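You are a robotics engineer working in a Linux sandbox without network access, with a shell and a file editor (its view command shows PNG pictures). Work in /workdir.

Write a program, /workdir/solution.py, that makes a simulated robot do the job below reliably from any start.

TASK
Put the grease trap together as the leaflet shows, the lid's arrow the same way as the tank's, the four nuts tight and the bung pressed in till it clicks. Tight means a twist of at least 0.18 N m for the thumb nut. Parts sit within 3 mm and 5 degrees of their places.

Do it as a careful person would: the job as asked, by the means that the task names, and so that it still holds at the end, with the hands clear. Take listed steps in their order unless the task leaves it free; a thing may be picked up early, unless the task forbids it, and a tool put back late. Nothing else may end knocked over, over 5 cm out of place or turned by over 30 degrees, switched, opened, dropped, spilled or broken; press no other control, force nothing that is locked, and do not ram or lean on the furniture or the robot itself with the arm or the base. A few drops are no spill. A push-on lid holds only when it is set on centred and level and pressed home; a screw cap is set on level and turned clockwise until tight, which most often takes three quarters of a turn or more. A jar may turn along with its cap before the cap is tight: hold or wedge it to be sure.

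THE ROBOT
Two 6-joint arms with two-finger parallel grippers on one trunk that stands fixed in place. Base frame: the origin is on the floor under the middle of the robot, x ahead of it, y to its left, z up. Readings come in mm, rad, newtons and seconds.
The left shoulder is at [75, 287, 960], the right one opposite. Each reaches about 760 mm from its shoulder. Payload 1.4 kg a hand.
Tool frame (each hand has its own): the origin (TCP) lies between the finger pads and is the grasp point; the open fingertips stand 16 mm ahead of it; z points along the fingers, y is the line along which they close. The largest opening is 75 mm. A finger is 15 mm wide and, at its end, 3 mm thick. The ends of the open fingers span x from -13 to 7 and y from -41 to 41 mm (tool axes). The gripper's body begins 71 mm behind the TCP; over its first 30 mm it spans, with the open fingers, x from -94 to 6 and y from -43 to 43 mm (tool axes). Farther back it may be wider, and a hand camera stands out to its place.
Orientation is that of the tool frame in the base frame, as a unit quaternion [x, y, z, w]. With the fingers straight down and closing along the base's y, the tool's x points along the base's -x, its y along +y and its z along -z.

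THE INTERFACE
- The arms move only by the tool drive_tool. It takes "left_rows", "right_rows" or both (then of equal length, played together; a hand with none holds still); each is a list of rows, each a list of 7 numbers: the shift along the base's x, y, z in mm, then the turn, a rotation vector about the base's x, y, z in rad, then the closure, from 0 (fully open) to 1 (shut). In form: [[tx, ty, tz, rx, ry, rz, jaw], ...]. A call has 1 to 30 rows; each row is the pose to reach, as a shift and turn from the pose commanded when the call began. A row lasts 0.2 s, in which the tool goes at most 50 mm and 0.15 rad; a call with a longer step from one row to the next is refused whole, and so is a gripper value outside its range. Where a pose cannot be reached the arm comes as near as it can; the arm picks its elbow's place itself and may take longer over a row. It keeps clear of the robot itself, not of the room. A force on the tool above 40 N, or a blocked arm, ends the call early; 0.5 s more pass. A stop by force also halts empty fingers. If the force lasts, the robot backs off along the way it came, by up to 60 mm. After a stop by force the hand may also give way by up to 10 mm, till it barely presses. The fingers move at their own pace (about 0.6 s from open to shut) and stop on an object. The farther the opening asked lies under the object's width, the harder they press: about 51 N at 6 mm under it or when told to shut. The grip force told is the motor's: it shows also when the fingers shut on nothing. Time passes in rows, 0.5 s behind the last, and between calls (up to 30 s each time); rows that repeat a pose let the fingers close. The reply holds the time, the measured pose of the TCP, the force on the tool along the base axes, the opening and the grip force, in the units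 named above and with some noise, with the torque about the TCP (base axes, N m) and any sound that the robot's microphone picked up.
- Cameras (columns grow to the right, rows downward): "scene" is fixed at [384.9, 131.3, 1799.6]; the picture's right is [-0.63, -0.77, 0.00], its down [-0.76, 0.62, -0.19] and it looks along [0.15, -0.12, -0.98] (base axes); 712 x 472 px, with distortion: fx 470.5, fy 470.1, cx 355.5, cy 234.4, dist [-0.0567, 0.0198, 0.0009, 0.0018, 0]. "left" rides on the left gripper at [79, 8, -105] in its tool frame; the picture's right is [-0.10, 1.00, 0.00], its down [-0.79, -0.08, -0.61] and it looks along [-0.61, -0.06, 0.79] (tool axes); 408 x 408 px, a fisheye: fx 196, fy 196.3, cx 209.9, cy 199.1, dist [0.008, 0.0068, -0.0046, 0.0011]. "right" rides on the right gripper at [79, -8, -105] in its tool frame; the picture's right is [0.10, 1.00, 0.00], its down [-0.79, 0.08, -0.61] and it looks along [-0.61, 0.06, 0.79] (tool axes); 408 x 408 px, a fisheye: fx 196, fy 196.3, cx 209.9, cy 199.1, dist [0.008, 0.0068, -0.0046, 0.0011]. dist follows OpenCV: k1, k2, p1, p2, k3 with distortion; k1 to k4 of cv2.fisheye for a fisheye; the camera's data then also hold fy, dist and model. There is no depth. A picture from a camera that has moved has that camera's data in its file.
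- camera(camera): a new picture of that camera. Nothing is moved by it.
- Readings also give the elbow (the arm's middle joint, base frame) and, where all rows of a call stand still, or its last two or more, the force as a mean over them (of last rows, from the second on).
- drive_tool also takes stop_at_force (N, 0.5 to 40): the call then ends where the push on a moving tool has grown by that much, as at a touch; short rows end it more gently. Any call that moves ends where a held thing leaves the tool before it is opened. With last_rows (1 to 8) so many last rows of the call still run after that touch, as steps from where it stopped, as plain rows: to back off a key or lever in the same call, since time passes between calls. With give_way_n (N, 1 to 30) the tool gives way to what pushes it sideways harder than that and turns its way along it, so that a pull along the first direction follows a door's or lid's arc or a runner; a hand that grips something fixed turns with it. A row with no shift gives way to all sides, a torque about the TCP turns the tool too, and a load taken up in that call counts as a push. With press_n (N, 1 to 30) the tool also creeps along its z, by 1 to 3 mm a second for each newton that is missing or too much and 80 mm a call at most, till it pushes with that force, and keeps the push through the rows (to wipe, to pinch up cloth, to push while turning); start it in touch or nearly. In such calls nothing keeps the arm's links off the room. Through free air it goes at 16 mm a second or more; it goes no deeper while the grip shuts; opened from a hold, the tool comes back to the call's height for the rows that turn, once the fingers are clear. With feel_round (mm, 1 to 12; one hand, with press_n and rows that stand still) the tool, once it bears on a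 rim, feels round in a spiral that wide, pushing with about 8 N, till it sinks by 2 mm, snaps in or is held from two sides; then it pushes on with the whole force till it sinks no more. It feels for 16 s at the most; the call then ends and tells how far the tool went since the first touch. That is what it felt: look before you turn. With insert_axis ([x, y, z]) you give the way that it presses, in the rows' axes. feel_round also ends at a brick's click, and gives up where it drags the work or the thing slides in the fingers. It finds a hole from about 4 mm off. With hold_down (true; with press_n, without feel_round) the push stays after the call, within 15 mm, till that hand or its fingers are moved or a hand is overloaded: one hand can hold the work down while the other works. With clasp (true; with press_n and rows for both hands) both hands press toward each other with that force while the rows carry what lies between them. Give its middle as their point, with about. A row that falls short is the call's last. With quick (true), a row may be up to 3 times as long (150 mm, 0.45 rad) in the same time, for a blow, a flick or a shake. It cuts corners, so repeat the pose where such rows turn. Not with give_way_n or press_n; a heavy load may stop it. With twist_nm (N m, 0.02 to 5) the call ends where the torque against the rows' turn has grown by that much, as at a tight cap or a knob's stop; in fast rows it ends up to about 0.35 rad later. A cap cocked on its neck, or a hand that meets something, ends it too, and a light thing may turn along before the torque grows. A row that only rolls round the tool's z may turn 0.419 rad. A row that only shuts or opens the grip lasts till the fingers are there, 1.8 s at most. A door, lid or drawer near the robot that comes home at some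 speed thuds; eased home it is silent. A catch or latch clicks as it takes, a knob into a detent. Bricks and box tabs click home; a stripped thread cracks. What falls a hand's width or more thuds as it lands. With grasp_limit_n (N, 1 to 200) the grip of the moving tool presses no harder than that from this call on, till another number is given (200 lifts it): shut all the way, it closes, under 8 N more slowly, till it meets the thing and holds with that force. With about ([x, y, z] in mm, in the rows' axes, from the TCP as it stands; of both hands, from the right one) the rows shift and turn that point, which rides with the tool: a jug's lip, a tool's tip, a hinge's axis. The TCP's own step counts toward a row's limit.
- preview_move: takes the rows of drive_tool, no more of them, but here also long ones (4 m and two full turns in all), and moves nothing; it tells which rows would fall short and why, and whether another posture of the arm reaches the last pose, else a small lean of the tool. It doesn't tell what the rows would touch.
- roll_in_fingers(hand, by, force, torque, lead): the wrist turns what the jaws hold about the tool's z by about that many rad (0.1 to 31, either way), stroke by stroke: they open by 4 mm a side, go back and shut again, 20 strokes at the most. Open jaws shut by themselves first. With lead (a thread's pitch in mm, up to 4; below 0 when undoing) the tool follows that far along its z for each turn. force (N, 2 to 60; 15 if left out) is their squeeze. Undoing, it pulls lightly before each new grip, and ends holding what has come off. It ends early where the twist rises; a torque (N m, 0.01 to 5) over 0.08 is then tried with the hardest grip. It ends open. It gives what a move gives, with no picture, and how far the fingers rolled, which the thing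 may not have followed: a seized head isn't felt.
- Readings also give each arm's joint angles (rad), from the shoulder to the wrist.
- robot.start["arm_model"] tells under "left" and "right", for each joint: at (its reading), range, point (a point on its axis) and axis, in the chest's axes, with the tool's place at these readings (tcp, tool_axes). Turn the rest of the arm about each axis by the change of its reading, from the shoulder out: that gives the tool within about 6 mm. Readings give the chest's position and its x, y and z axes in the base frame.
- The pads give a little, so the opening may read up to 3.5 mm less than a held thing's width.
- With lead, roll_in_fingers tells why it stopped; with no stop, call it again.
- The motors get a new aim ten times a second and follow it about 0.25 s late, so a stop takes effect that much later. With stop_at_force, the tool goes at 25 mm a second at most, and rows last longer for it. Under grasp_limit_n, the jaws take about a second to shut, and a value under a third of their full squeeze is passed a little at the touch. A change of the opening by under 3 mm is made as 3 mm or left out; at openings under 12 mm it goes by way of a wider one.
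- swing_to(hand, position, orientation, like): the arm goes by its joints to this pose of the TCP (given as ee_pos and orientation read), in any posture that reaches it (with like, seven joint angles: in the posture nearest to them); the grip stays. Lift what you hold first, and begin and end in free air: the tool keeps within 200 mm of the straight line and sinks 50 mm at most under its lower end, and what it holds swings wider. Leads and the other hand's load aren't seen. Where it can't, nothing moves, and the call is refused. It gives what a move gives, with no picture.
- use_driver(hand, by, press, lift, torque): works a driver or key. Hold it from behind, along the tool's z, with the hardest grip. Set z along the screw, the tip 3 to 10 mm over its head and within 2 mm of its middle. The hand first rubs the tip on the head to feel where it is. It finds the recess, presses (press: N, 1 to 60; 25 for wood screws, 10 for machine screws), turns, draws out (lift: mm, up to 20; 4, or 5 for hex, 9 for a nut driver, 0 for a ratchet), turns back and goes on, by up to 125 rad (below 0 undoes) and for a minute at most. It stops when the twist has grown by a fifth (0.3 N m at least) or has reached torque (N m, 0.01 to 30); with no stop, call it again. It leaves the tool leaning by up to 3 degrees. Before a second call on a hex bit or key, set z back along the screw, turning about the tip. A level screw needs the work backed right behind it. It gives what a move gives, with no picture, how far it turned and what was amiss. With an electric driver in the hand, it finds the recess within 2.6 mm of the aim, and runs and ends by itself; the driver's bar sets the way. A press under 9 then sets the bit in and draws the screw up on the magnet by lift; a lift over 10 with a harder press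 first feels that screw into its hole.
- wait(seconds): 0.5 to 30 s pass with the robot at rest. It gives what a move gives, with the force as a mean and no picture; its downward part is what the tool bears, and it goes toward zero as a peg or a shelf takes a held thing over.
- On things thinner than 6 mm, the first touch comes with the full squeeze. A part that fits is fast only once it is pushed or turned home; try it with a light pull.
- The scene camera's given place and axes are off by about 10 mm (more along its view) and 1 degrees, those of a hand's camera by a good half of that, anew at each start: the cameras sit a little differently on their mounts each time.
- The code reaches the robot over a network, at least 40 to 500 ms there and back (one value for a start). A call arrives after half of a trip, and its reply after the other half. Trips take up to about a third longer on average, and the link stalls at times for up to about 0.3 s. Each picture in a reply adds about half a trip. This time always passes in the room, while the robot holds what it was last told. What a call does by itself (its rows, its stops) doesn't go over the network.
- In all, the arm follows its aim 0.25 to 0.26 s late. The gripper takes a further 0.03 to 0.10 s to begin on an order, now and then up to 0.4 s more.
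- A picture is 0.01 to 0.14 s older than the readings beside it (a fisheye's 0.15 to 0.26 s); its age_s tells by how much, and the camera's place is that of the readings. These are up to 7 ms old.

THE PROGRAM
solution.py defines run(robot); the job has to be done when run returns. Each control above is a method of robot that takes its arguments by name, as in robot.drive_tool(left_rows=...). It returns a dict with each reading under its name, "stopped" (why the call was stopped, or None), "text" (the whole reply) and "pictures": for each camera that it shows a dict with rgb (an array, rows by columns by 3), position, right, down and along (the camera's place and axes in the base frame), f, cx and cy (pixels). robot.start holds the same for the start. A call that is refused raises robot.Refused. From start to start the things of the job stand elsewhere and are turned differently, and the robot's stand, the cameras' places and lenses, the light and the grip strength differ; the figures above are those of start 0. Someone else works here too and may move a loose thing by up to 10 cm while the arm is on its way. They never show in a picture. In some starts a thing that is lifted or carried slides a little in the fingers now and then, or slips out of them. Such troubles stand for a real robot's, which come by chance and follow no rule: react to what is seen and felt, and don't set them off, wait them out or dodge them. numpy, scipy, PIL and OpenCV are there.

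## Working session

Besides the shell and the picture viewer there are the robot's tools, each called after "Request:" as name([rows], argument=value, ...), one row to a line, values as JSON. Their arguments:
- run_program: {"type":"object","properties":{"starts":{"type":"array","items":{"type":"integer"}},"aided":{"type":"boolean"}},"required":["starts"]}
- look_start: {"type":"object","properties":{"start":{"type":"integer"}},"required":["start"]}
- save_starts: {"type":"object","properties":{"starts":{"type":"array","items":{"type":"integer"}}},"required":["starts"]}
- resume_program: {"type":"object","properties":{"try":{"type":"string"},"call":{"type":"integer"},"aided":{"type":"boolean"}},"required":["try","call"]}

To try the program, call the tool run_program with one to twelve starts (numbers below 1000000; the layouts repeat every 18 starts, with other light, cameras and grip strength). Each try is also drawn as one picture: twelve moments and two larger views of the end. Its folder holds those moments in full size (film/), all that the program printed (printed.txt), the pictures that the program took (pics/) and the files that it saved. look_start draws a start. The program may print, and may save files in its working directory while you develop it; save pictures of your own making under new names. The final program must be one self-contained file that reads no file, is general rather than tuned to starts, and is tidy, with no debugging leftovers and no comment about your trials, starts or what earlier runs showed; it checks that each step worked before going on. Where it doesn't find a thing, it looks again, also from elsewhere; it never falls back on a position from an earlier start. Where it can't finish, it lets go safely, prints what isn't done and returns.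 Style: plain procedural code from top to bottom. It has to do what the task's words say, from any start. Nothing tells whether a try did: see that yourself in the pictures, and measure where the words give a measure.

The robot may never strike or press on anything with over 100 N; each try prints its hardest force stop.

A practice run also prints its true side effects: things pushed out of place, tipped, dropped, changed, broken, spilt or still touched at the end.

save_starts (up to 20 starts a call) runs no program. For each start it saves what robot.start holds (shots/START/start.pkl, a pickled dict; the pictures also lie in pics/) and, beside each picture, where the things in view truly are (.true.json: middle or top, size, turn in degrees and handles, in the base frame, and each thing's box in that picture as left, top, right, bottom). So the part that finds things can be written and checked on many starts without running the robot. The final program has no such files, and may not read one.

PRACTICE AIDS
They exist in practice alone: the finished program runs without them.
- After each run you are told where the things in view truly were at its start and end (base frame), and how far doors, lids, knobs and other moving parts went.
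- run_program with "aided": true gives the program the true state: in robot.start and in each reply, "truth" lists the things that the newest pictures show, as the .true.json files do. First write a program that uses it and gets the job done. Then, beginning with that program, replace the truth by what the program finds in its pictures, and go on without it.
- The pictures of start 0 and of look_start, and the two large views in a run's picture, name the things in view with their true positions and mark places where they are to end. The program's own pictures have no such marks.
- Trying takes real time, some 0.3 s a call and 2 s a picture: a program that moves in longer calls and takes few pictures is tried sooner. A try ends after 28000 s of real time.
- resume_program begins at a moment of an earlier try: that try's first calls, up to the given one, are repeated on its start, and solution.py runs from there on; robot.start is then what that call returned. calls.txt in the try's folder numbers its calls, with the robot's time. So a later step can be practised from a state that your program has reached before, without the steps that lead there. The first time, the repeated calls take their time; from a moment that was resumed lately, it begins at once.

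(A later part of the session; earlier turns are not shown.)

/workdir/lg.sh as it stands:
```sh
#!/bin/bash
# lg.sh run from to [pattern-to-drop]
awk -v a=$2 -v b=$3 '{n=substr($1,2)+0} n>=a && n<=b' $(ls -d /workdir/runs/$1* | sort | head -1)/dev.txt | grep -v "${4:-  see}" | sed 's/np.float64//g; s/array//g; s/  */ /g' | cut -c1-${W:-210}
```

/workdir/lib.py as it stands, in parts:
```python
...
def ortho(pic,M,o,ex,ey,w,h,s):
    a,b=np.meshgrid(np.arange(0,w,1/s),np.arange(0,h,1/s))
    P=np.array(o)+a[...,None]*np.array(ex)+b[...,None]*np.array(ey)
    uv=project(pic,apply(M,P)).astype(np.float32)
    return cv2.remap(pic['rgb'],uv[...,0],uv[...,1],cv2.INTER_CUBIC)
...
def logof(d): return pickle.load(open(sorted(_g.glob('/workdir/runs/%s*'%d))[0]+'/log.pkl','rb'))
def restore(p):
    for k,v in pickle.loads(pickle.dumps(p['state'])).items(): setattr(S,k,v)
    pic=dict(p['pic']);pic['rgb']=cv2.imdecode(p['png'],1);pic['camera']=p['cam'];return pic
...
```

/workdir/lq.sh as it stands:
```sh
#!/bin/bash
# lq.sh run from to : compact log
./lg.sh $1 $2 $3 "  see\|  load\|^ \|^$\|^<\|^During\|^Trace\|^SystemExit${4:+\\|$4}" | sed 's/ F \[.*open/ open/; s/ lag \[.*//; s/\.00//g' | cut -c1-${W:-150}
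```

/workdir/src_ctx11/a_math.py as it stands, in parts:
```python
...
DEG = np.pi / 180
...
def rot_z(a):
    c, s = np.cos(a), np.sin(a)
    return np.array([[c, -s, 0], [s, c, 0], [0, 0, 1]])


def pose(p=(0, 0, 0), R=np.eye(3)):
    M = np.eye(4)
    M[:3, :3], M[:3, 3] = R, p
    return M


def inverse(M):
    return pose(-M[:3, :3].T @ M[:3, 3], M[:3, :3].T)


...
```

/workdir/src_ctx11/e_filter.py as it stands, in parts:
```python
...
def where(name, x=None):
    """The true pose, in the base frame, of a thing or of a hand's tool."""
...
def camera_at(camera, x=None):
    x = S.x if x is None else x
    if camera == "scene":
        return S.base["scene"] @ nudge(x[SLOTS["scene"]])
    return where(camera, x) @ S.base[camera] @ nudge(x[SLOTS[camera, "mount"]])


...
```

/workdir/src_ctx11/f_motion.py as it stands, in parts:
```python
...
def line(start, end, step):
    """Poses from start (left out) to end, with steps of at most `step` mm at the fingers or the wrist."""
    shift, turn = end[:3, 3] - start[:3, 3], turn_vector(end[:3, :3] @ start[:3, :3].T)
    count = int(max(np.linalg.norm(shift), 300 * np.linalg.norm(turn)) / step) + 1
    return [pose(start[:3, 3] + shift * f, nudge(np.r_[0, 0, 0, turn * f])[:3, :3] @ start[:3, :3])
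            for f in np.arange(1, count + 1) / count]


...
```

View /workdir/v/a.png

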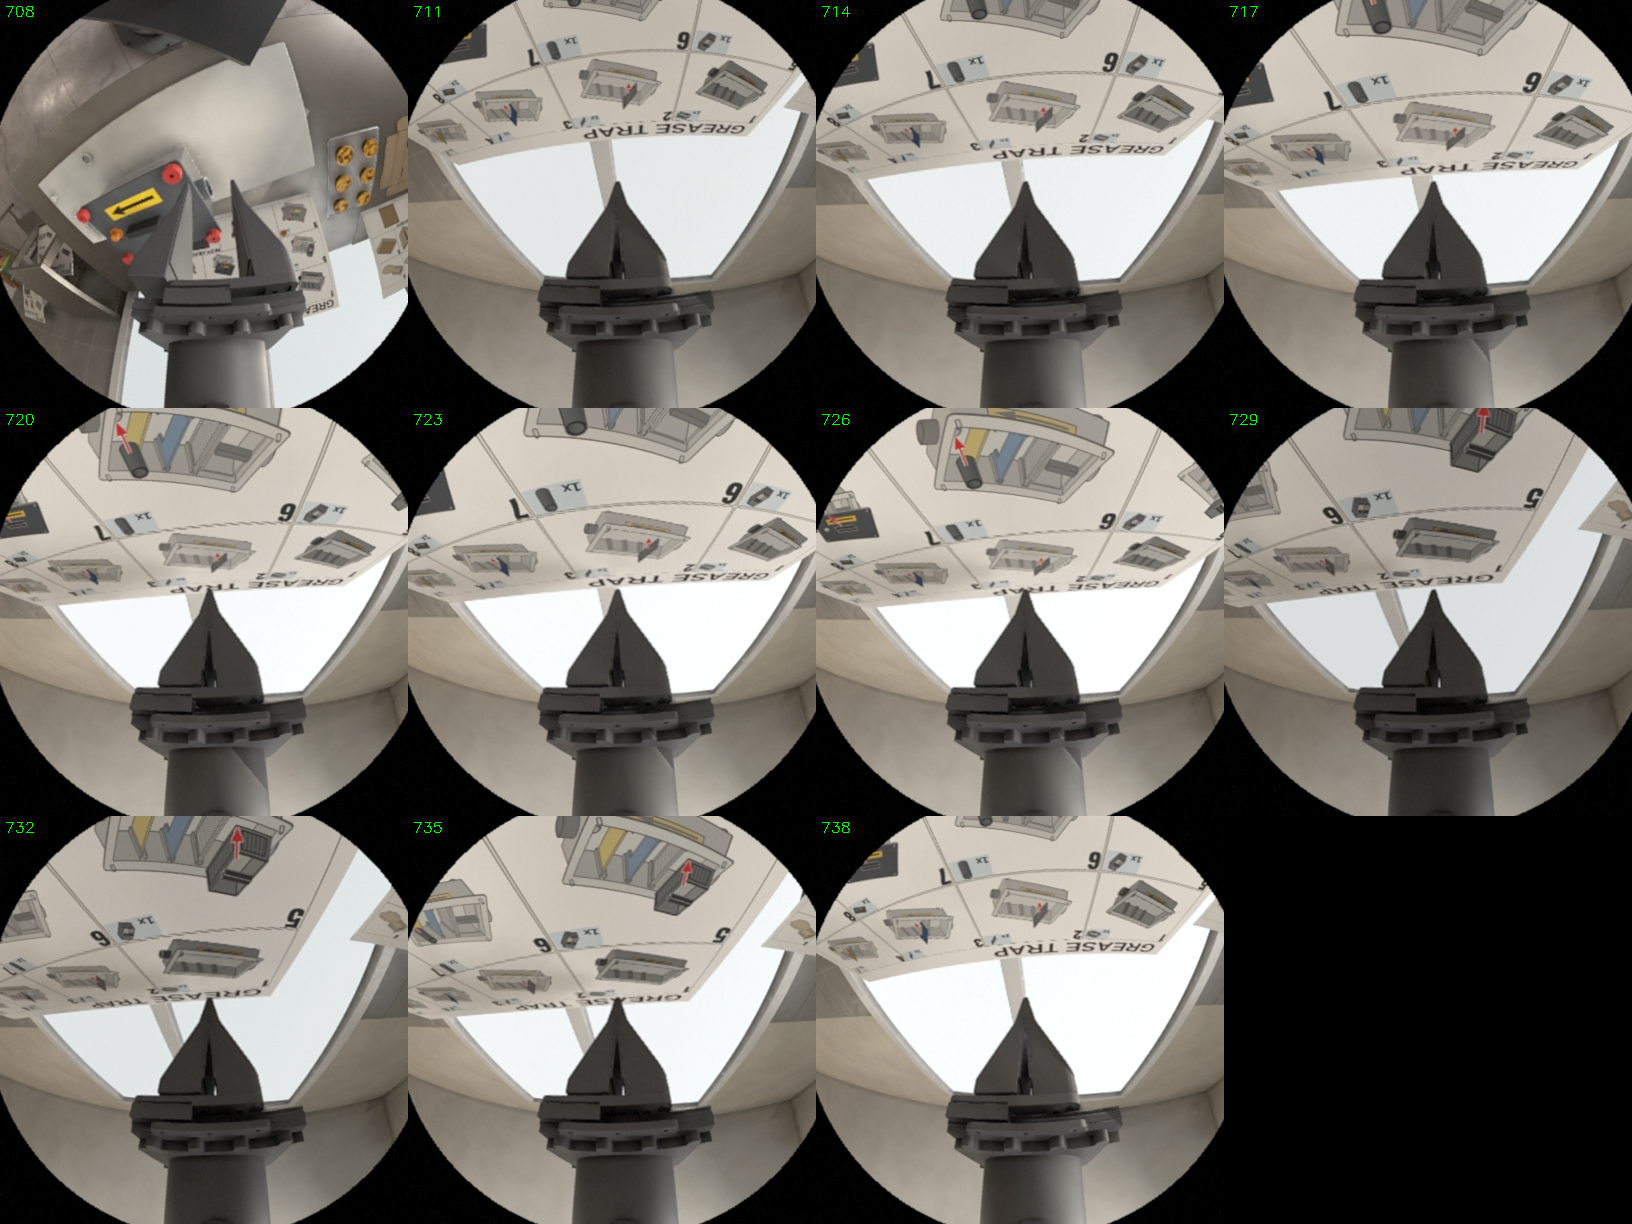

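```bash
cd /workdir && cat > s59.py <<'EOF'
from lib import *
L=logof('050');ims=[]
for p in L['pics']:
    if p['n'] in (726,720):
        pic=restore(p)
        W=where('tank')@inverse(pose((470,382,752),rot_z(-41*DEG)))@pose((545,650,740),rot_z(-48*DEG))
        up=np.array([0,np.sin(27*DEG),np.cos(27*DEG)])
        M=inverse(camera_at('left'))@W
        im=ortho(pic,M,np.array([-112,-96,0])+178*up,np.array([1,0,0]),-up,110,80,12)
        im=np.clip((im.astype(float)-40)*1.5,0,255).astype(np.uint8)
        cv2.imwrite('v/leaf%d.png'%p['n'],im[...,::-1])
EOF
python3 s59.py
```

```text
(no output)
```

View /workdir/v/leaf726.png

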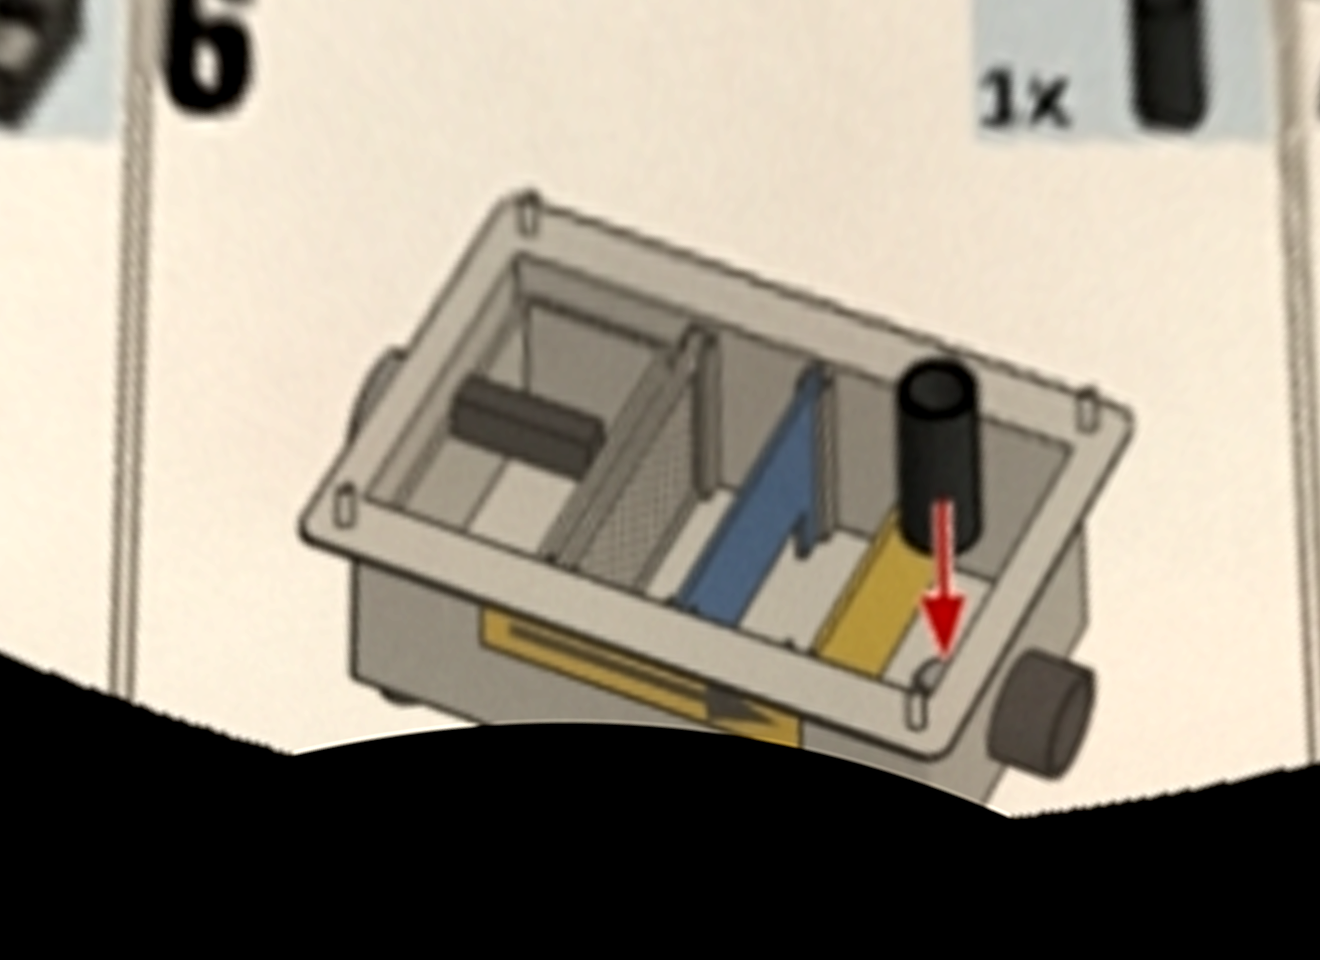

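```bash
cd /workdir && cat > s60.py <<'EOF'
import cv2,numpy as np
from scipy.optimize import least_squares
from scipy.ndimage import map_coordinates as mc, gaussian_filter1d as g1
np.set_printoptions(precision=2,suppress=True,linewidth=200)
im=cv2.imread('v/leaf726.png');G=cv2.GaussianBlur(im.mean(2),(0,0),1.5)
P3=np.array([(-108,74,114),(108,74,114),(108,-74,114),(-108,-74,114),(-108,74,132),(108,74,132),(108,-74,132),(-108,-74,132),(-107,62,114),(107,62,114),(-107,-62,114),(-110,-65,14)],float)
P2=np.array([(529,232),(1087,425),(917,727),(346,523),(529,196),(1087,391),(917,692),(346,487),(517,255),(1072,450),(364,497),(352,676)],float)
def pr(p,X):
    A=p[:8].reshape(2,4);v=np.cross(A[0,:3],A[1,:3]);u=X@A[:,:3].T+A[:,3]
    return u/(1+((u-(700,450))@p[8:10])[...,None]*1e-4)
p=np.r_[np.linalg.lstsq(np.c_[P3,np.ones(len(P3))],P2,rcond=None)[0].T.ravel(),0,0]
p=least_squares(lambda p:(pr(p,P3)-P2).ravel(),p).x;print(p,(pr(p,P3)-P2).std())
def ridge(p,a,b,r=7):
    X=np.linspace(a,b,25);u=pr(p,X);t=u[-1]-u[0];n=np.array([t[1],-t[0]])/np.linalg.norm(t);s=np.arange(-r-12,r+12.1,.25)
    pts=u[:,None]+s[:,None]*n;prof=mc(G,[pts[...,1],pts[...,0]],order=1).mean(0);c=g1(prof,6,order=2)*(abs(s)<=r)
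    o=s[np.argmax(c)];return X.mean(0),u.mean(0)+o*n,n,o,c.max()*1e3
def segs(a,b,k): q=np.linspace(a,b,k+1);return list(zip(q[:-1],q[1:]))
T=segs((-107,-50,114),(-107,55,114),3)+segs((107,-45,114),(107,55,114),3)+segs((-100,62,114),(-45,62,114),2)+segs((-20,62,114),(0,62,114),1)+segs((80,62,114),(100,62,114),1)+segs((-100,-62,114),(90,-62,114),5)+segs((-90,86,114),(90,86,114),4)+segs((-122,-60,114),(-122,70,114),3)+segs((-107,62,112),(-107,62,100),1)+segs((-109.5,-64.5,60),(-109.5,-64.5,20),2)+segs((55,-20,90),(55,30,90),1)+segs((-106,62,18),(-90,62,18),0)+segs((20,62,18),(40,62,18),1)+segs((-15,62,18),(-8,62,18),0)
for it in range(3):
    R=[ridge(p,a,b) for a,b in T]
    f=lambda q:np.r_[[(pr(q,X)-u)@n for X,u,n,o,c in R],.3*(pr(q,P3)-P2).ravel()]
    p=least_squares(f,p,loss='soft_l1').x
print(p);print(f(p)[:len(R)])
out=cv2.resize(im,None,fx=2,fy=2,interpolation=cv2.INTER_CUBIC)
def ln(a,b,c): cv2.line(out,*[tuple(int(v*32+8) for v in pr(p,np.array(x,float))) for x in (a,b)],c,1,cv2.LINE_AA,4)
for a,b in T: ln(a,b,(0,255,0))
c=-73
E={'rim out -x':((c-29,-35,96),(c-29,-10,96)),'rim out -x2':((c-29,15,96),(c-29,50,96)),'rim out +x':((c+29,15,96),(c+29,45,96)),'rim in -x':((c-26.3,15,96),(c-26.3,50,96)),'rim in +x':((c+26.3,15,96),(c+26.3,45,96)),'far rim in':((c-22,55.3,96),(c+20,55.3,96)),'far rim out':((c-22,58,96),(c+20,58,96)),'corner':((c-26.3,55.3,92),(c-26.3,55.3,60)),'floor -x':((c-26.3,-10,20.5),(c-26.3,15,20.5)),
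'handle -x':((c-25.7,-5,110),(c-25.7,5,110)),'handle +x':((c+25.7,-5,110),(c+25.7,5,110)),'handle near -x vert':((c-25.7,-6,108),(c-25.7,-6,98)),'handle top far':((c-20,6,110),(c+20,6,110)),'handle top near':((c-20,-6,110),(c+20,-6,110)),'handle low near':((c-20,-6,96),(c+15,-6,96)),'screen top-':((-36.5,-30,108),(-36.5,40,108)),'screen top+':((-33.5,-30,108),(-33.5,40,108))}
for k,(a,b) in E.items():
    X,u,n,o,s=ridge(p,np.array(a,float),np.array(b,float),6);d=[(pr(p,X+e)-pr(p,X))@n for e in np.eye(3)];ax=0 if a[0]==b[0] else 1
    print('%-20s %s off %.2f mm  strength %.0f'%(k,'xy'[ax],o/d[ax],s));ln(a,b,(0,0,255))
cv2.imwrite('v/a.png',out[380:1250,620:1700])
EOF
python3 s60.py
```

```text
[  2.56   1.32   0.06 710.65   0.89  -1.91  -1.66 661.14   0.01  -0.89] 1.5204328000221554
[  2.59   1.3    0.05 712.62   0.9   -1.92  -1.64 658.22   0.11  -0.72]
[ 0.01  0.51  0.52  0.43 -0.04  0.24 -0.25  0.76  1.01  0.03  0.24 -0.01 -0.25 -0.25 -0.24 -1.26 -0.5  -0.24  0.51 -0.98  0.02  0.27  0.99 -0.25  0.01 -5.04 -0.19]
rim out -x           x off -1.20 mm  strength 45
rim out -x2          x off -0.65 mm  strength 39
rim out +x           x off 2.22 mm  strength 26
rim in -x            x off -2.24 mm  strength 26
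rim in +x            x off -1.57 mm  strength 55
far rim in           y off 2.01 mm  strength 93
far rim out          y off -0.67 mm  strength 93
corner               x off -0.97 mm  strength 120
floor -x             x off -1.29 mm  strength 60
handle -x            x off -0.00 mm  strength 72
handle +x            x off -0.55 mm  strength 38
handle near -x vert  x off -0.38 mm  strength 73
handle top far       y off 0.11 mm  strength 88
handle top near      y off 0.66 mm  strength 37
handle low near      y off -2.63 mm  strength 45
screen top-          x off -0.74 mm  strength 43
screen top+          x off 6.65 mm  strength -0
```

View /workdir/v/a.png

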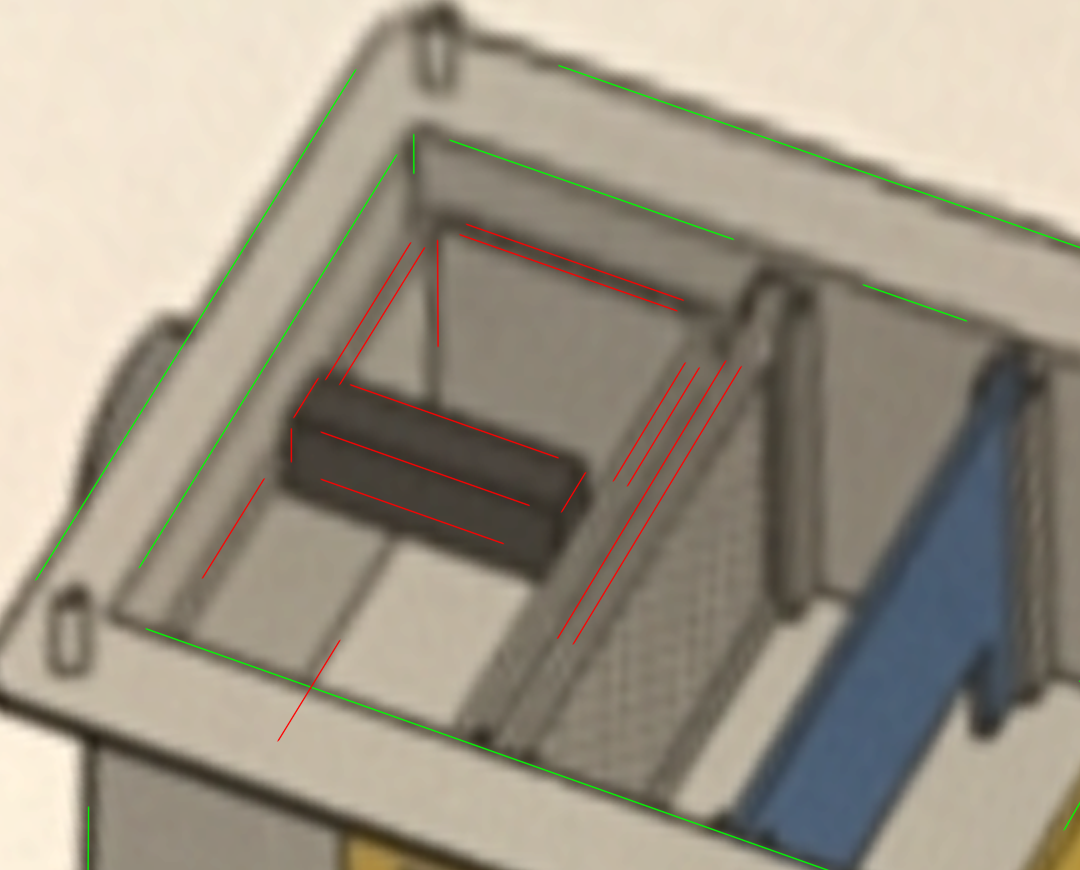

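```bash
cd /workdir; W=170 ./lq.sh 049_start141 12 45; W=170 ./lq.sh 049_start140 36 100
```

```text
[12] lifted 0 20.50 [ 4.5 0.9 3. -0.2 0.1 0.2] open 2.50 grip 55.50
[14] truth screen [288.9 18.5 26. ] yaw 0 tilt 2 | belief [290.2 17.5 22.6] yaw -0.4 tilt 1.2
[14] == took screen t=31 real=82
[17] SLID [ 0.2 0.4 -4.6 0.4 -0.1 0.2]
[17] holds 6.61 -5.55 0.25
[17] truth screen [-36.7 -6.3 149. ] yaw 0 tilt 9 | belief [-36.8 -5.4 142.2] yaw 0.2 tilt 10.0
[19] truth screen [-36. -5.6 134. ] yaw 0 tilt 9 | belief [-36. -4.5 126.3] yaw 0.0 tilt 9.7
[22] truth screen [-34.6 -4.1 137. ] yaw 0 tilt 10 | belief [-34.6 -2.7 130.1] yaw 0.1 tilt 10.2
[22] trace [ 0.5 -54.6 120. 0.2 65.1 141.5] F [ 3. 0.1 -1.7]
[23] trace [ -1.3 -58.5 102.2 -0.5 61.5 122. ] F [ 0.6 -0.3 0.8]
[24] trace [ -5.4 -59.6 98.4 -5.2 60.4 118.1] F [ 0.8 2.6 -1.6]
[25] trace [ -5.3 -60.1 93.2 -6.5 61.1 102.7] F [-1.9 2.1 -1.3]
[26] trace [ -5.4 -60.7 92.2 -7.1 60.8 98. ] F [ 3.7 2.4 -1.8]
[27] trace [ -6.9 -61.2 81.4 -8.5 60.3 81. ] F [0.2 0.5 0.2]
[28] truth screen [-41. -0.7 89. ] yaw 1 tilt 1 | belief [-41.4 -0.7 81.3] yaw 0.6 tilt 1.0
[28] in slot [ -6.5 -60.9 63.6 -7.8 59.1 63.1] open 2.50 grip 56.30
[28] TROUBLE screen the screen does not enter its slot
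[28] == trouble screen t=54 real=108
[29] holds 6.62 -5.55 0.29
[32] truth screen [-36. -5.6 157. ] yaw 0 tilt 9 | belief [-35.6 -4.2 150.5] yaw 0.1 tilt 9.9
[34] truth screen [-36. -5.6 133. ] yaw 0 tilt 9 | belief [-35.9 -4. 126.2] yaw -0.0 tilt 9.5
[36] truth screen [-34.6 -4.1 136. ] yaw 0 tilt 9 | belief [-34.5 -3.1 128.9] yaw -0.0 tilt 9.9
[36] trace [ 0.2 -55.2 119.1 0.4 64.6 140. ] F [ 3.1 0. -0.2]
[37] trace [ -0.6 -57.7 103.4 -0.4 62.3 123.4] F [-0.1 0.5 0.5]
[38] trace [ -3.6 -59.3 99.3 -3.1 60.6 119.4] F [3. 0.5 0.4]
[39] trace [ -1.9 -59.1 98.8 -2.2 62. 109.6] F [-3. -0.1 2.1]
[40] trace [ 0.3 -60.7 93.8 -0.2 60.8 99.6] F [ 2.6 0.8 -1. ]
[41] trace [ -0.4 -61.7 81.3 -0.8 59.9 80.8] F [-0.5 -0.6 0.3]
[42] truth screen [-35.3 -0.6 88. ] yaw 0 tilt 1 | belief [-35.3 -0.9 81. ] yaw 0.1 tilt 0.4
[42] in slot [ -0.4 -61.1 63.3 -0.7 58.9 62.7] open 2.50 grip 55.80
[44] truth screen [-35.3 -0.6 31. ] yaw 0 tilt 1 | belief [-35. -0.9 23.6] yaw -0.1 tilt 0.4
[44] down 6 0 [1.2 5.6 0. ] open 2.50 grip 56.20
[37] truth screen [287.3 32.5 31. ] yaw 0 tilt 3 | belief [289.7 18.8 27.5] yaw -0.5 tilt 3.7
[37] == took screen t=50 real=89
[40] truth screen [-39.6 7.7 154. ] yaw 1 tilt 10 | belief [-39. -3.6 150.6] yaw 0.4 tilt 9.9
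[42] truth screen [-36.8 7.3 130. ] yaw 0 tilt 10 | belief [-36.6 -3.8 126.4] yaw -0.2 tilt 9.6
[47] truth screen [-38. 8.9 131. ] yaw 0 tilt 10 | belief [-38.2 -2.9 127.1] yaw -0.1 tilt 9.7
[51] truth screen [-35.8 9.3 133. ] yaw 0 tilt 10 | belief [-35.7 -2.2 129.2] yaw -0.3 tilt 10.1
[51] trace [ -0.6 -54.2 119.3 -0.1 65.6 140.5] F [ 0.5 0.1 -1. ]
[52] trace [ -2.5 -57.7 101.5 -1.6 62.2 121.7] F [0.8 1.1 0.9]
[53] trace [ -3.9 -62.5 95.4 -0.9 57.6 114.2] F [-1.2 1. -1.3]
[54] trace [ 2.4 -61.7 99.2 2.9 59.4 109.9] F [-1. 0.6 -1.7]
[55] trace [ 2.1 -63.7 96.9 3.3 57.7 103.2] F [-1.5 -1. 2. ]
[56] trace [ 10.3 -53.9 99. 6.7 67.5 104.2] F [-1. -1.7 4.5]
[57] truth screen [-31.6 18.7 108. ] yaw 2 tilt 8 | belief [-29.7 4.9 100.1] yaw 1.4 tilt 4.1
[57] in slot [ 9.5 -53.1 79.8 6.2 66.7 84.7] open 2.30 grip 54.50
[57] TROUBLE screen the screen does not enter its slot
[57] == trouble screen t=81 real=118
[58] holds 1.82 -13.36 -11.76
[61] SLID [-0. 6. 10.5 4.2 -0.2 0.1]
[61] holds 8.06 -13.35 -14.48
[61] truth screen [-35. 9.9 164. ] yaw 0 tilt 15 | belief [-34.7 -2.1 165.3] yaw 0.2 tilt 14.6
[63] truth screen [-33.6 9.7 128. ] yaw 0 tilt 11 | belief [-33. -2.5 129.7] yaw -0.1 tilt 9.9
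[67] truth screen [-35.8 9.3 130. ] yaw 1 tilt 11 | belief [-36. -2.8 131. ] yaw 0.4 tilt 10.0
[70] truth screen [-33.8 8.3 130. ] yaw 0 tilt 11 | belief [-34.4 -3.4 131.8] yaw -0.1 tilt 9.8
[70] trace [ 0.4 -55.7 122.1 0.7 64.1 142.7] F [-0.2 -0.9 -2.2]
[71] trace [ -3.5 -57.2 102.5 -3. 62.7 122.4] F [0.3 0.1 1.1]
[72] trace [ -3.3 -60. 96. -1.3 60.1 114.8] F [-0.8 0. -0.8]
[73] trace [ 5.2 -58.4 103.5 4.3 62.6 115.5] F [ 0.8 1.2 -1.5]
[74] trace [ 1.4 -65.7 97.1 3.2 55.7 103.1] F [-1.8 -0.9 0.3]
[75] trace [ 8.2 -52.8 97.5 5.3 68.6 103. ] F [-1.4 -2. 3.4]
[76] truth screen [-32. 20.9 105. ] yaw 2 tilt 12 | belief [-30.7 5.8 99.4] yaw 1.2 tilt 3.7
[76] in slot [ 7.8 -52.2 78.9 5.1 67.7 84. ] open 2.20 grip 53.90
[76] TROUBLE screen the screen does not enter its slot
[76] == trouble screen t=108 real=150
[80] truth screen [114.6 12.5 137. ] yaw 0 tilt 1 | belief [114.2 -0.8 140.6] yaw -0.2 tilt 0.4
[82] truth screen [113.2 12.7 120. ] yaw 0 tilt 1 | belief [113.3 -0.3 123.8] yaw -0.0 tilt 0.7
[87] truth screen [113.2 12.7 125. ] yaw 0 tilt 2 | belief [113.1 -0.3 128.8] yaw 0.2 tilt 0.6
[90] truth screen [116.2 13.7 118. ] yaw -1 tilt 5 | belief [115.7 -0.1 120.7] yaw -0.6 tilt 3.7
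[91] truth screen [116.2 13.7 118. ] yaw -1 tilt 5 | belief [115.3 1.4 114. ] yaw -0.0 tilt 0.0
[92] closing in [ 8.1 -0.3 -17.2 -0.2 1. 0.5] open 12.40 grip 0
[97] closing in [-1.1 -0.9 -2. -0.6 0.7 -0. ] open 12.40 grip 0.10
```

```bash
cd /workdir && wc -l src/* && cat src/e_filter.py
```

```text
    72 src/a_math.py
   103 src/b_shapes.py
   164 src/c_vision.py
   206 src/d_things.py
   236 src/e_filter.py
   235 src/f_motion.py
   196 src/g_survey.py
   471 src/h_grip.py
   446 src/i_steps.py
  2129 total

# ---------------------------------------------------------------- what is known, and how well

class S:
    """The state of the run."""


ARM_SIGMA = {"base": np.array([13, 13, 10, .015, .015, .015]), "offset": np.full(6, .05), "gain": np.full(6, .008),
             "sag": np.array([.01, 3, 4, 8, 8, .01]) / 1000, "backlash": np.full(6, .001), "give": np.full(6, .03),
             "play": np.array([1.3, 1.2, 1.3, 2, 2.5, 2.5]) / 1000, "tool": np.array([1, 1, 2, .008, .008, .001]),
             "mount": np.array([4, 4, 6.5, .008, .008, .008])}
MIDDLE_JOINTS = np.array([0, .6, 1.3, .7, 1.57, 0])
SLOTS = {key: slice(6 * k, 6 * k + 6) for k, key in enumerate(
    [(hand, what) for hand in HANDS for what in ARM_SIGMA] + ["scene", *SHAPES])}
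GOOD_MATCH = .7
ON_SUPPORT = (2, 2, .3, .2 * DEG, .2 * DEG, 1 * DEG)


class Trouble(Exception):
    """A step did not work; the text says what went wrong."""


def reset_slot(key, sigma):
    k = SLOTS[key]
    S.x[k], S.cov[k, :], S.cov[:, k] = 0, 0, 0
    S.cov[k, k] = np.diag(np.square(sigma))


def take_reply(reply):
    """Notes the readings; the play of a joint that has moved is less well known."""
    S.reply = reply
    for hand in HANDS:
        read = pose(reply[hand + "_ee_pos"], Rotation.from_quat(reply[hand + "_orientation"]).as_matrix())
        q = np.array(reply[hand + "_joint angles"])[[0, 1, 3, 4, 5, 6]]
        tool = arm_chain(hand, q)[0]
        trust = np.array([8, 8, 8, 1200, 1200, 1200.])
        gap = np.r_[read[:3, 3] - tool[:3, 3], turn_vector(read[:3, :3] @ tool[:3, :3].T)] * trust
        J = arm_jacobian(hand, q) * trust[:, None]
        q = q + np.linalg.solve(J.T @ J + 1000. ** 2 * np.eye(6), J.T @ gap)
        k, keep = SLOTS[hand, "play"], np.exp(-np.maximum(abs(q - S.q.get(hand, q)) - .001, 0) / .1)
        S.x[k] *= keep
        S.cov[k, :] *= keep[:, None]
        S.cov[:, k] *= keep
        S.cov[k, k] += np.diag((1 - keep ** 2) * ARM_SIGMA["play"] ** 2)
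        S.q[hand], S.opening[hand] = q, reply[hand + "_opening"]
        S.read[hand] = read
        S.aim.setdefault(hand, read)
        S.lag[hand] = trailing(hand)


def held_by(hand):
    return next((name for name, parent in S.parent.items() if parent == hand), None)


def load_torque(hand, q):
    """Joint torques (N m) from the weight of what the hand carries."""
    name = held_by(hand)
    if name is None:
        return np.zeros(6)
    middle = apply(arm_chain(hand, q)[0], local_pose(name)[:3, 3])
    return -WEIGHT[name] / 1000 * arm_jacobian(hand, q, middle)[2]


def trailing(hand):
    """How far each joint trails its command, beyond what the load explains."""
    return arm_joints(hand, S.aim[hand])[0] - S.q[hand] + load_torque(hand, S.q[hand]) / STIFFNESS


def joint_error(hand, q, x, lag):
    """How far the true joint angles lie from the readings q, while the joints trail their commands by the lag."""
    offset, gain, sag, backlash, give, play = (x[SLOTS[hand, k]] for k in list(ARM_SIGMA)[1:7])
    torque = own_weight_torque(hand, q) + load_torque(hand, q)
    return offset + gain * (q - MIDDLE_JOINTS) + sag * torque + backlash * np.tanh(lag / .003) + give * lag + play


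def base_error(hand, x):
    return pose(shoulder(hand)) @ nudge(x[SLOTS[hand, "base"]]) @ pose(-shoulder(hand))


def true_joints(hand, tool):
    """The true joint angles and the arm's stretch for a true pose of the tool."""
    tool = inverse(base_error(hand, S.x)) @ tool @ inverse(nudge(S.x[SLOTS[hand, "tool"]]))
    return arm_joints(hand, tool, .26)


def local_pose(name, x=None):
    return S.base[name] @ nudge((S.x if x is None else x)[SLOTS[name]])


def where(name, x=None):
    """The true pose, in the base frame, of a thing or of a hand's tool."""
    x = S.x if x is None else x
    if name in HANDS:
        q = S.q[name] + joint_error(name, S.q[name], x, S.lag[name])
        return base_error(name, x) @ arm_chain(name, q)[0] @ nudge(x[SLOTS[name, "tool"]])
    parent = S.parent[name]
    return local_pose(name, x) if parent is None else where(parent, x) @ local_pose(name, x)


def camera_at(camera, x=None):
    x = S.x if x is None else x
    if camera == "scene":
        return S.base["scene"] @ nudge(x[SLOTS["scene"]])
    return where(camera, x) @ S.base[camera] @ nudge(x[SLOTS[camera, "mount"]])


def put(name, parent, world_pose, sigma=ON_SUPPORT):
    """Notes that a thing now stands on, or is held by, the parent."""
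    base = world_pose if parent is None else inverse(where(parent)) @ world_pose
    S.parent[name], S.base[name] = parent, base
    reset_slot(name, sigma)


def loosen(name, sigma, frame=np.eye(4)):
    """Allows that a thing has shifted since it was last seen; sigma is meant in the given frame of the thing."""
    R = frame[:3, :3]
    A = np.block([[R, np.cross(frame[:3, 3], R.T).T], [np.zeros((3, 3)), R]]) * sigma
    S.cov[SLOTS[name], SLOTS[name]] += A @ A.T


def linearise(camera, name, x):
    """The pose of a thing in a camera's frame, and how it changes with the state."""
    keys, link = ["scene"] if camera == "scene" else [(camera, what) for what in ARM_SIGMA], name
    while link is not None:
        keys += [(link, what) for what in ARM_SIGMA] if link in HANDS else [link]
        link = S.parent.get(link)
    seen = inverse(camera_at(camera, x)) @ where(name, x)
    H = np.zeros((6, len(x)))
    for i in {i for key in keys for i in range(SLOTS[key].start, SLOTS[key].stop)}:
        shifted = x.copy()
        shifted[i] += 1e-5
        H[:, i] = between(seen, inverse(camera_at(camera, shifted)) @ where(name, shifted)) / 1e-5
    return seen, H


def absorb(camera, name, fit, seen, H, doubt=1):
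    """Kalman update by one fit, which is never trusted beyond a small floor."""
    floor = np.diag(np.square([.25, .25, .25, .002, .002, .002])) * doubt ** 2
    soften = np.linalg.inv(np.eye(6) + fit["information"] @ floor)
    information, pull = soften @ fit["information"], soften @ fit["pull"]
    x = S.x
    for again in (True, False):
        gain = S.cov @ H.T @ np.linalg.inv(np.eye(6) + information @ H @ S.cov @ H.T)
        away = between(seen, fit["pose"])
        x = S.x + gain @ (information @ (away + H @ (x - S.x)) + pull)
        if not again or np.linalg.norm(away[3:]) < .02:
            break
        seen, H = linearise(camera, name, x)
    S.x, S.cov = x, S.cov - gain @ information @ H @ S.cov
    S.cov = (S.cov + S.cov.T) / 2


# ---------------------------------------------------------------- looking

def snapshot(camera):
    """A picture; if a hand's camera has crept on since the last readings, another one after a pause."""
    for _ in range(3):
        picture = {**S.robot.camera(camera=camera)["pictures"][camera], "camera": camera}
        if camera == "scene":
            break
        mount = inverse(S.read[camera]) @ camera_pose(picture)
        crept = np.linalg.norm(between(S.mount[camera], mount) * (1, 1, 1, 200, 200, 200))
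        S.mount[camera] = S.mount[camera] @ nudge(between(S.mount[camera], mount) * (.3 if crept < 2.5 else .05))
        if crept < 1.6:
            break
        log("crept", float(crept))  #dev
        take_reply(S.robot.wait(seconds=.5))
    return picture


def blockers(camera, skip):
    """The solids, in the camera's frame, of the hand and of all things but the skipped ones."""
    eye = camera_at(camera)
    solids = [planes @ inverse(where(name)) @ eye for name in S.parent if name not in (*skip, "trunk")
              for planes in SHAPES[name]["solids"]]
    if camera == "scene":
        solids += [planes @ eye for hand in HANDS for planes in arm_solids(hand, S.q[hand])]
    elif camera not in skip:
        solids += [planes @ inverse(where(camera)) @ eye for planes in gripper_solids(S.opening[camera])]
    return solids


def try_fit(picture, name, part=None, skip=()):
    """Fits a thing where it is expected, without yet believing the result."""
    camera = picture["camera"]
    seen, H = linearise(camera, name, S.x)
    cov = H @ S.cov @ H.T + np.diag(np.square([.3, .3, .3, .002, .002, .002]))
    fit = fit_shape(picture, part or SHAPES[name], seen, cov, blockers(camera, (name, *skip)))
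    return fit, seen, H


def see(picture, name, part=None, skip=(), least=.55, doubt=1):
    """Updates the state from a thing in a picture.  True if it is there, None if it could not show."""
    fit, seen, H = try_fit(picture, name, part, skip)
    if fit is None:
        return None
    if fit["match"] < least:
        return False
    absorb(picture["camera"], name, fit, seen, H, doubt)
    return True


def see_again(picture, name, **how):
    """Like see, but if a thing fits poorly, allows for more play in the arm and tries again."""
    found = see(picture, name, least=GOOD_MATCH, **how)
    if found is False:
        if picture["camera"] in HANDS:
            k = SLOTS[picture["camera"], "play"]
            S.cov[k, k] += np.diag(np.square(3 * ARM_SIGMA["play"]))
        found = see(picture, name, least=.6, **how)
    return found


def see_kit(picture):
    """Gets a camera's bearings, roughly from the board and all on it as one shape, then from the board's edges."""
    to_board = inverse(where("board"))
    places = {name: to_board @ where(name) for name in BOARD_PLACE if S.parent[name] not in HANDS}
    see_again(picture, "board", part=kit_shape(places), skip=["board", *places], doubt=3)
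    see(picture, "board", least=GOOD_MATCH)


def see_fingers(picture):
    hand = picture["camera"]
    return see(picture, hand, finger_outline(S.opening[hand]), skip=SHAPES)


def look(hand, *names):
    """Takes a picture with a hand's camera and fits the named things; tells which were found."""
    picture = snapshot(hand)
    found = {name: see_kit(picture) if name == "board" else see_again(picture, name) if name == "tank"
             else see(picture, name) for name in names}
    if held_by(hand) is None and S.opening[hand] > 35 and S.finger_looks[hand] < 6:
        S.finger_looks[hand] += bool(see_fingers(picture))
    S.picture = picture
    return found
```

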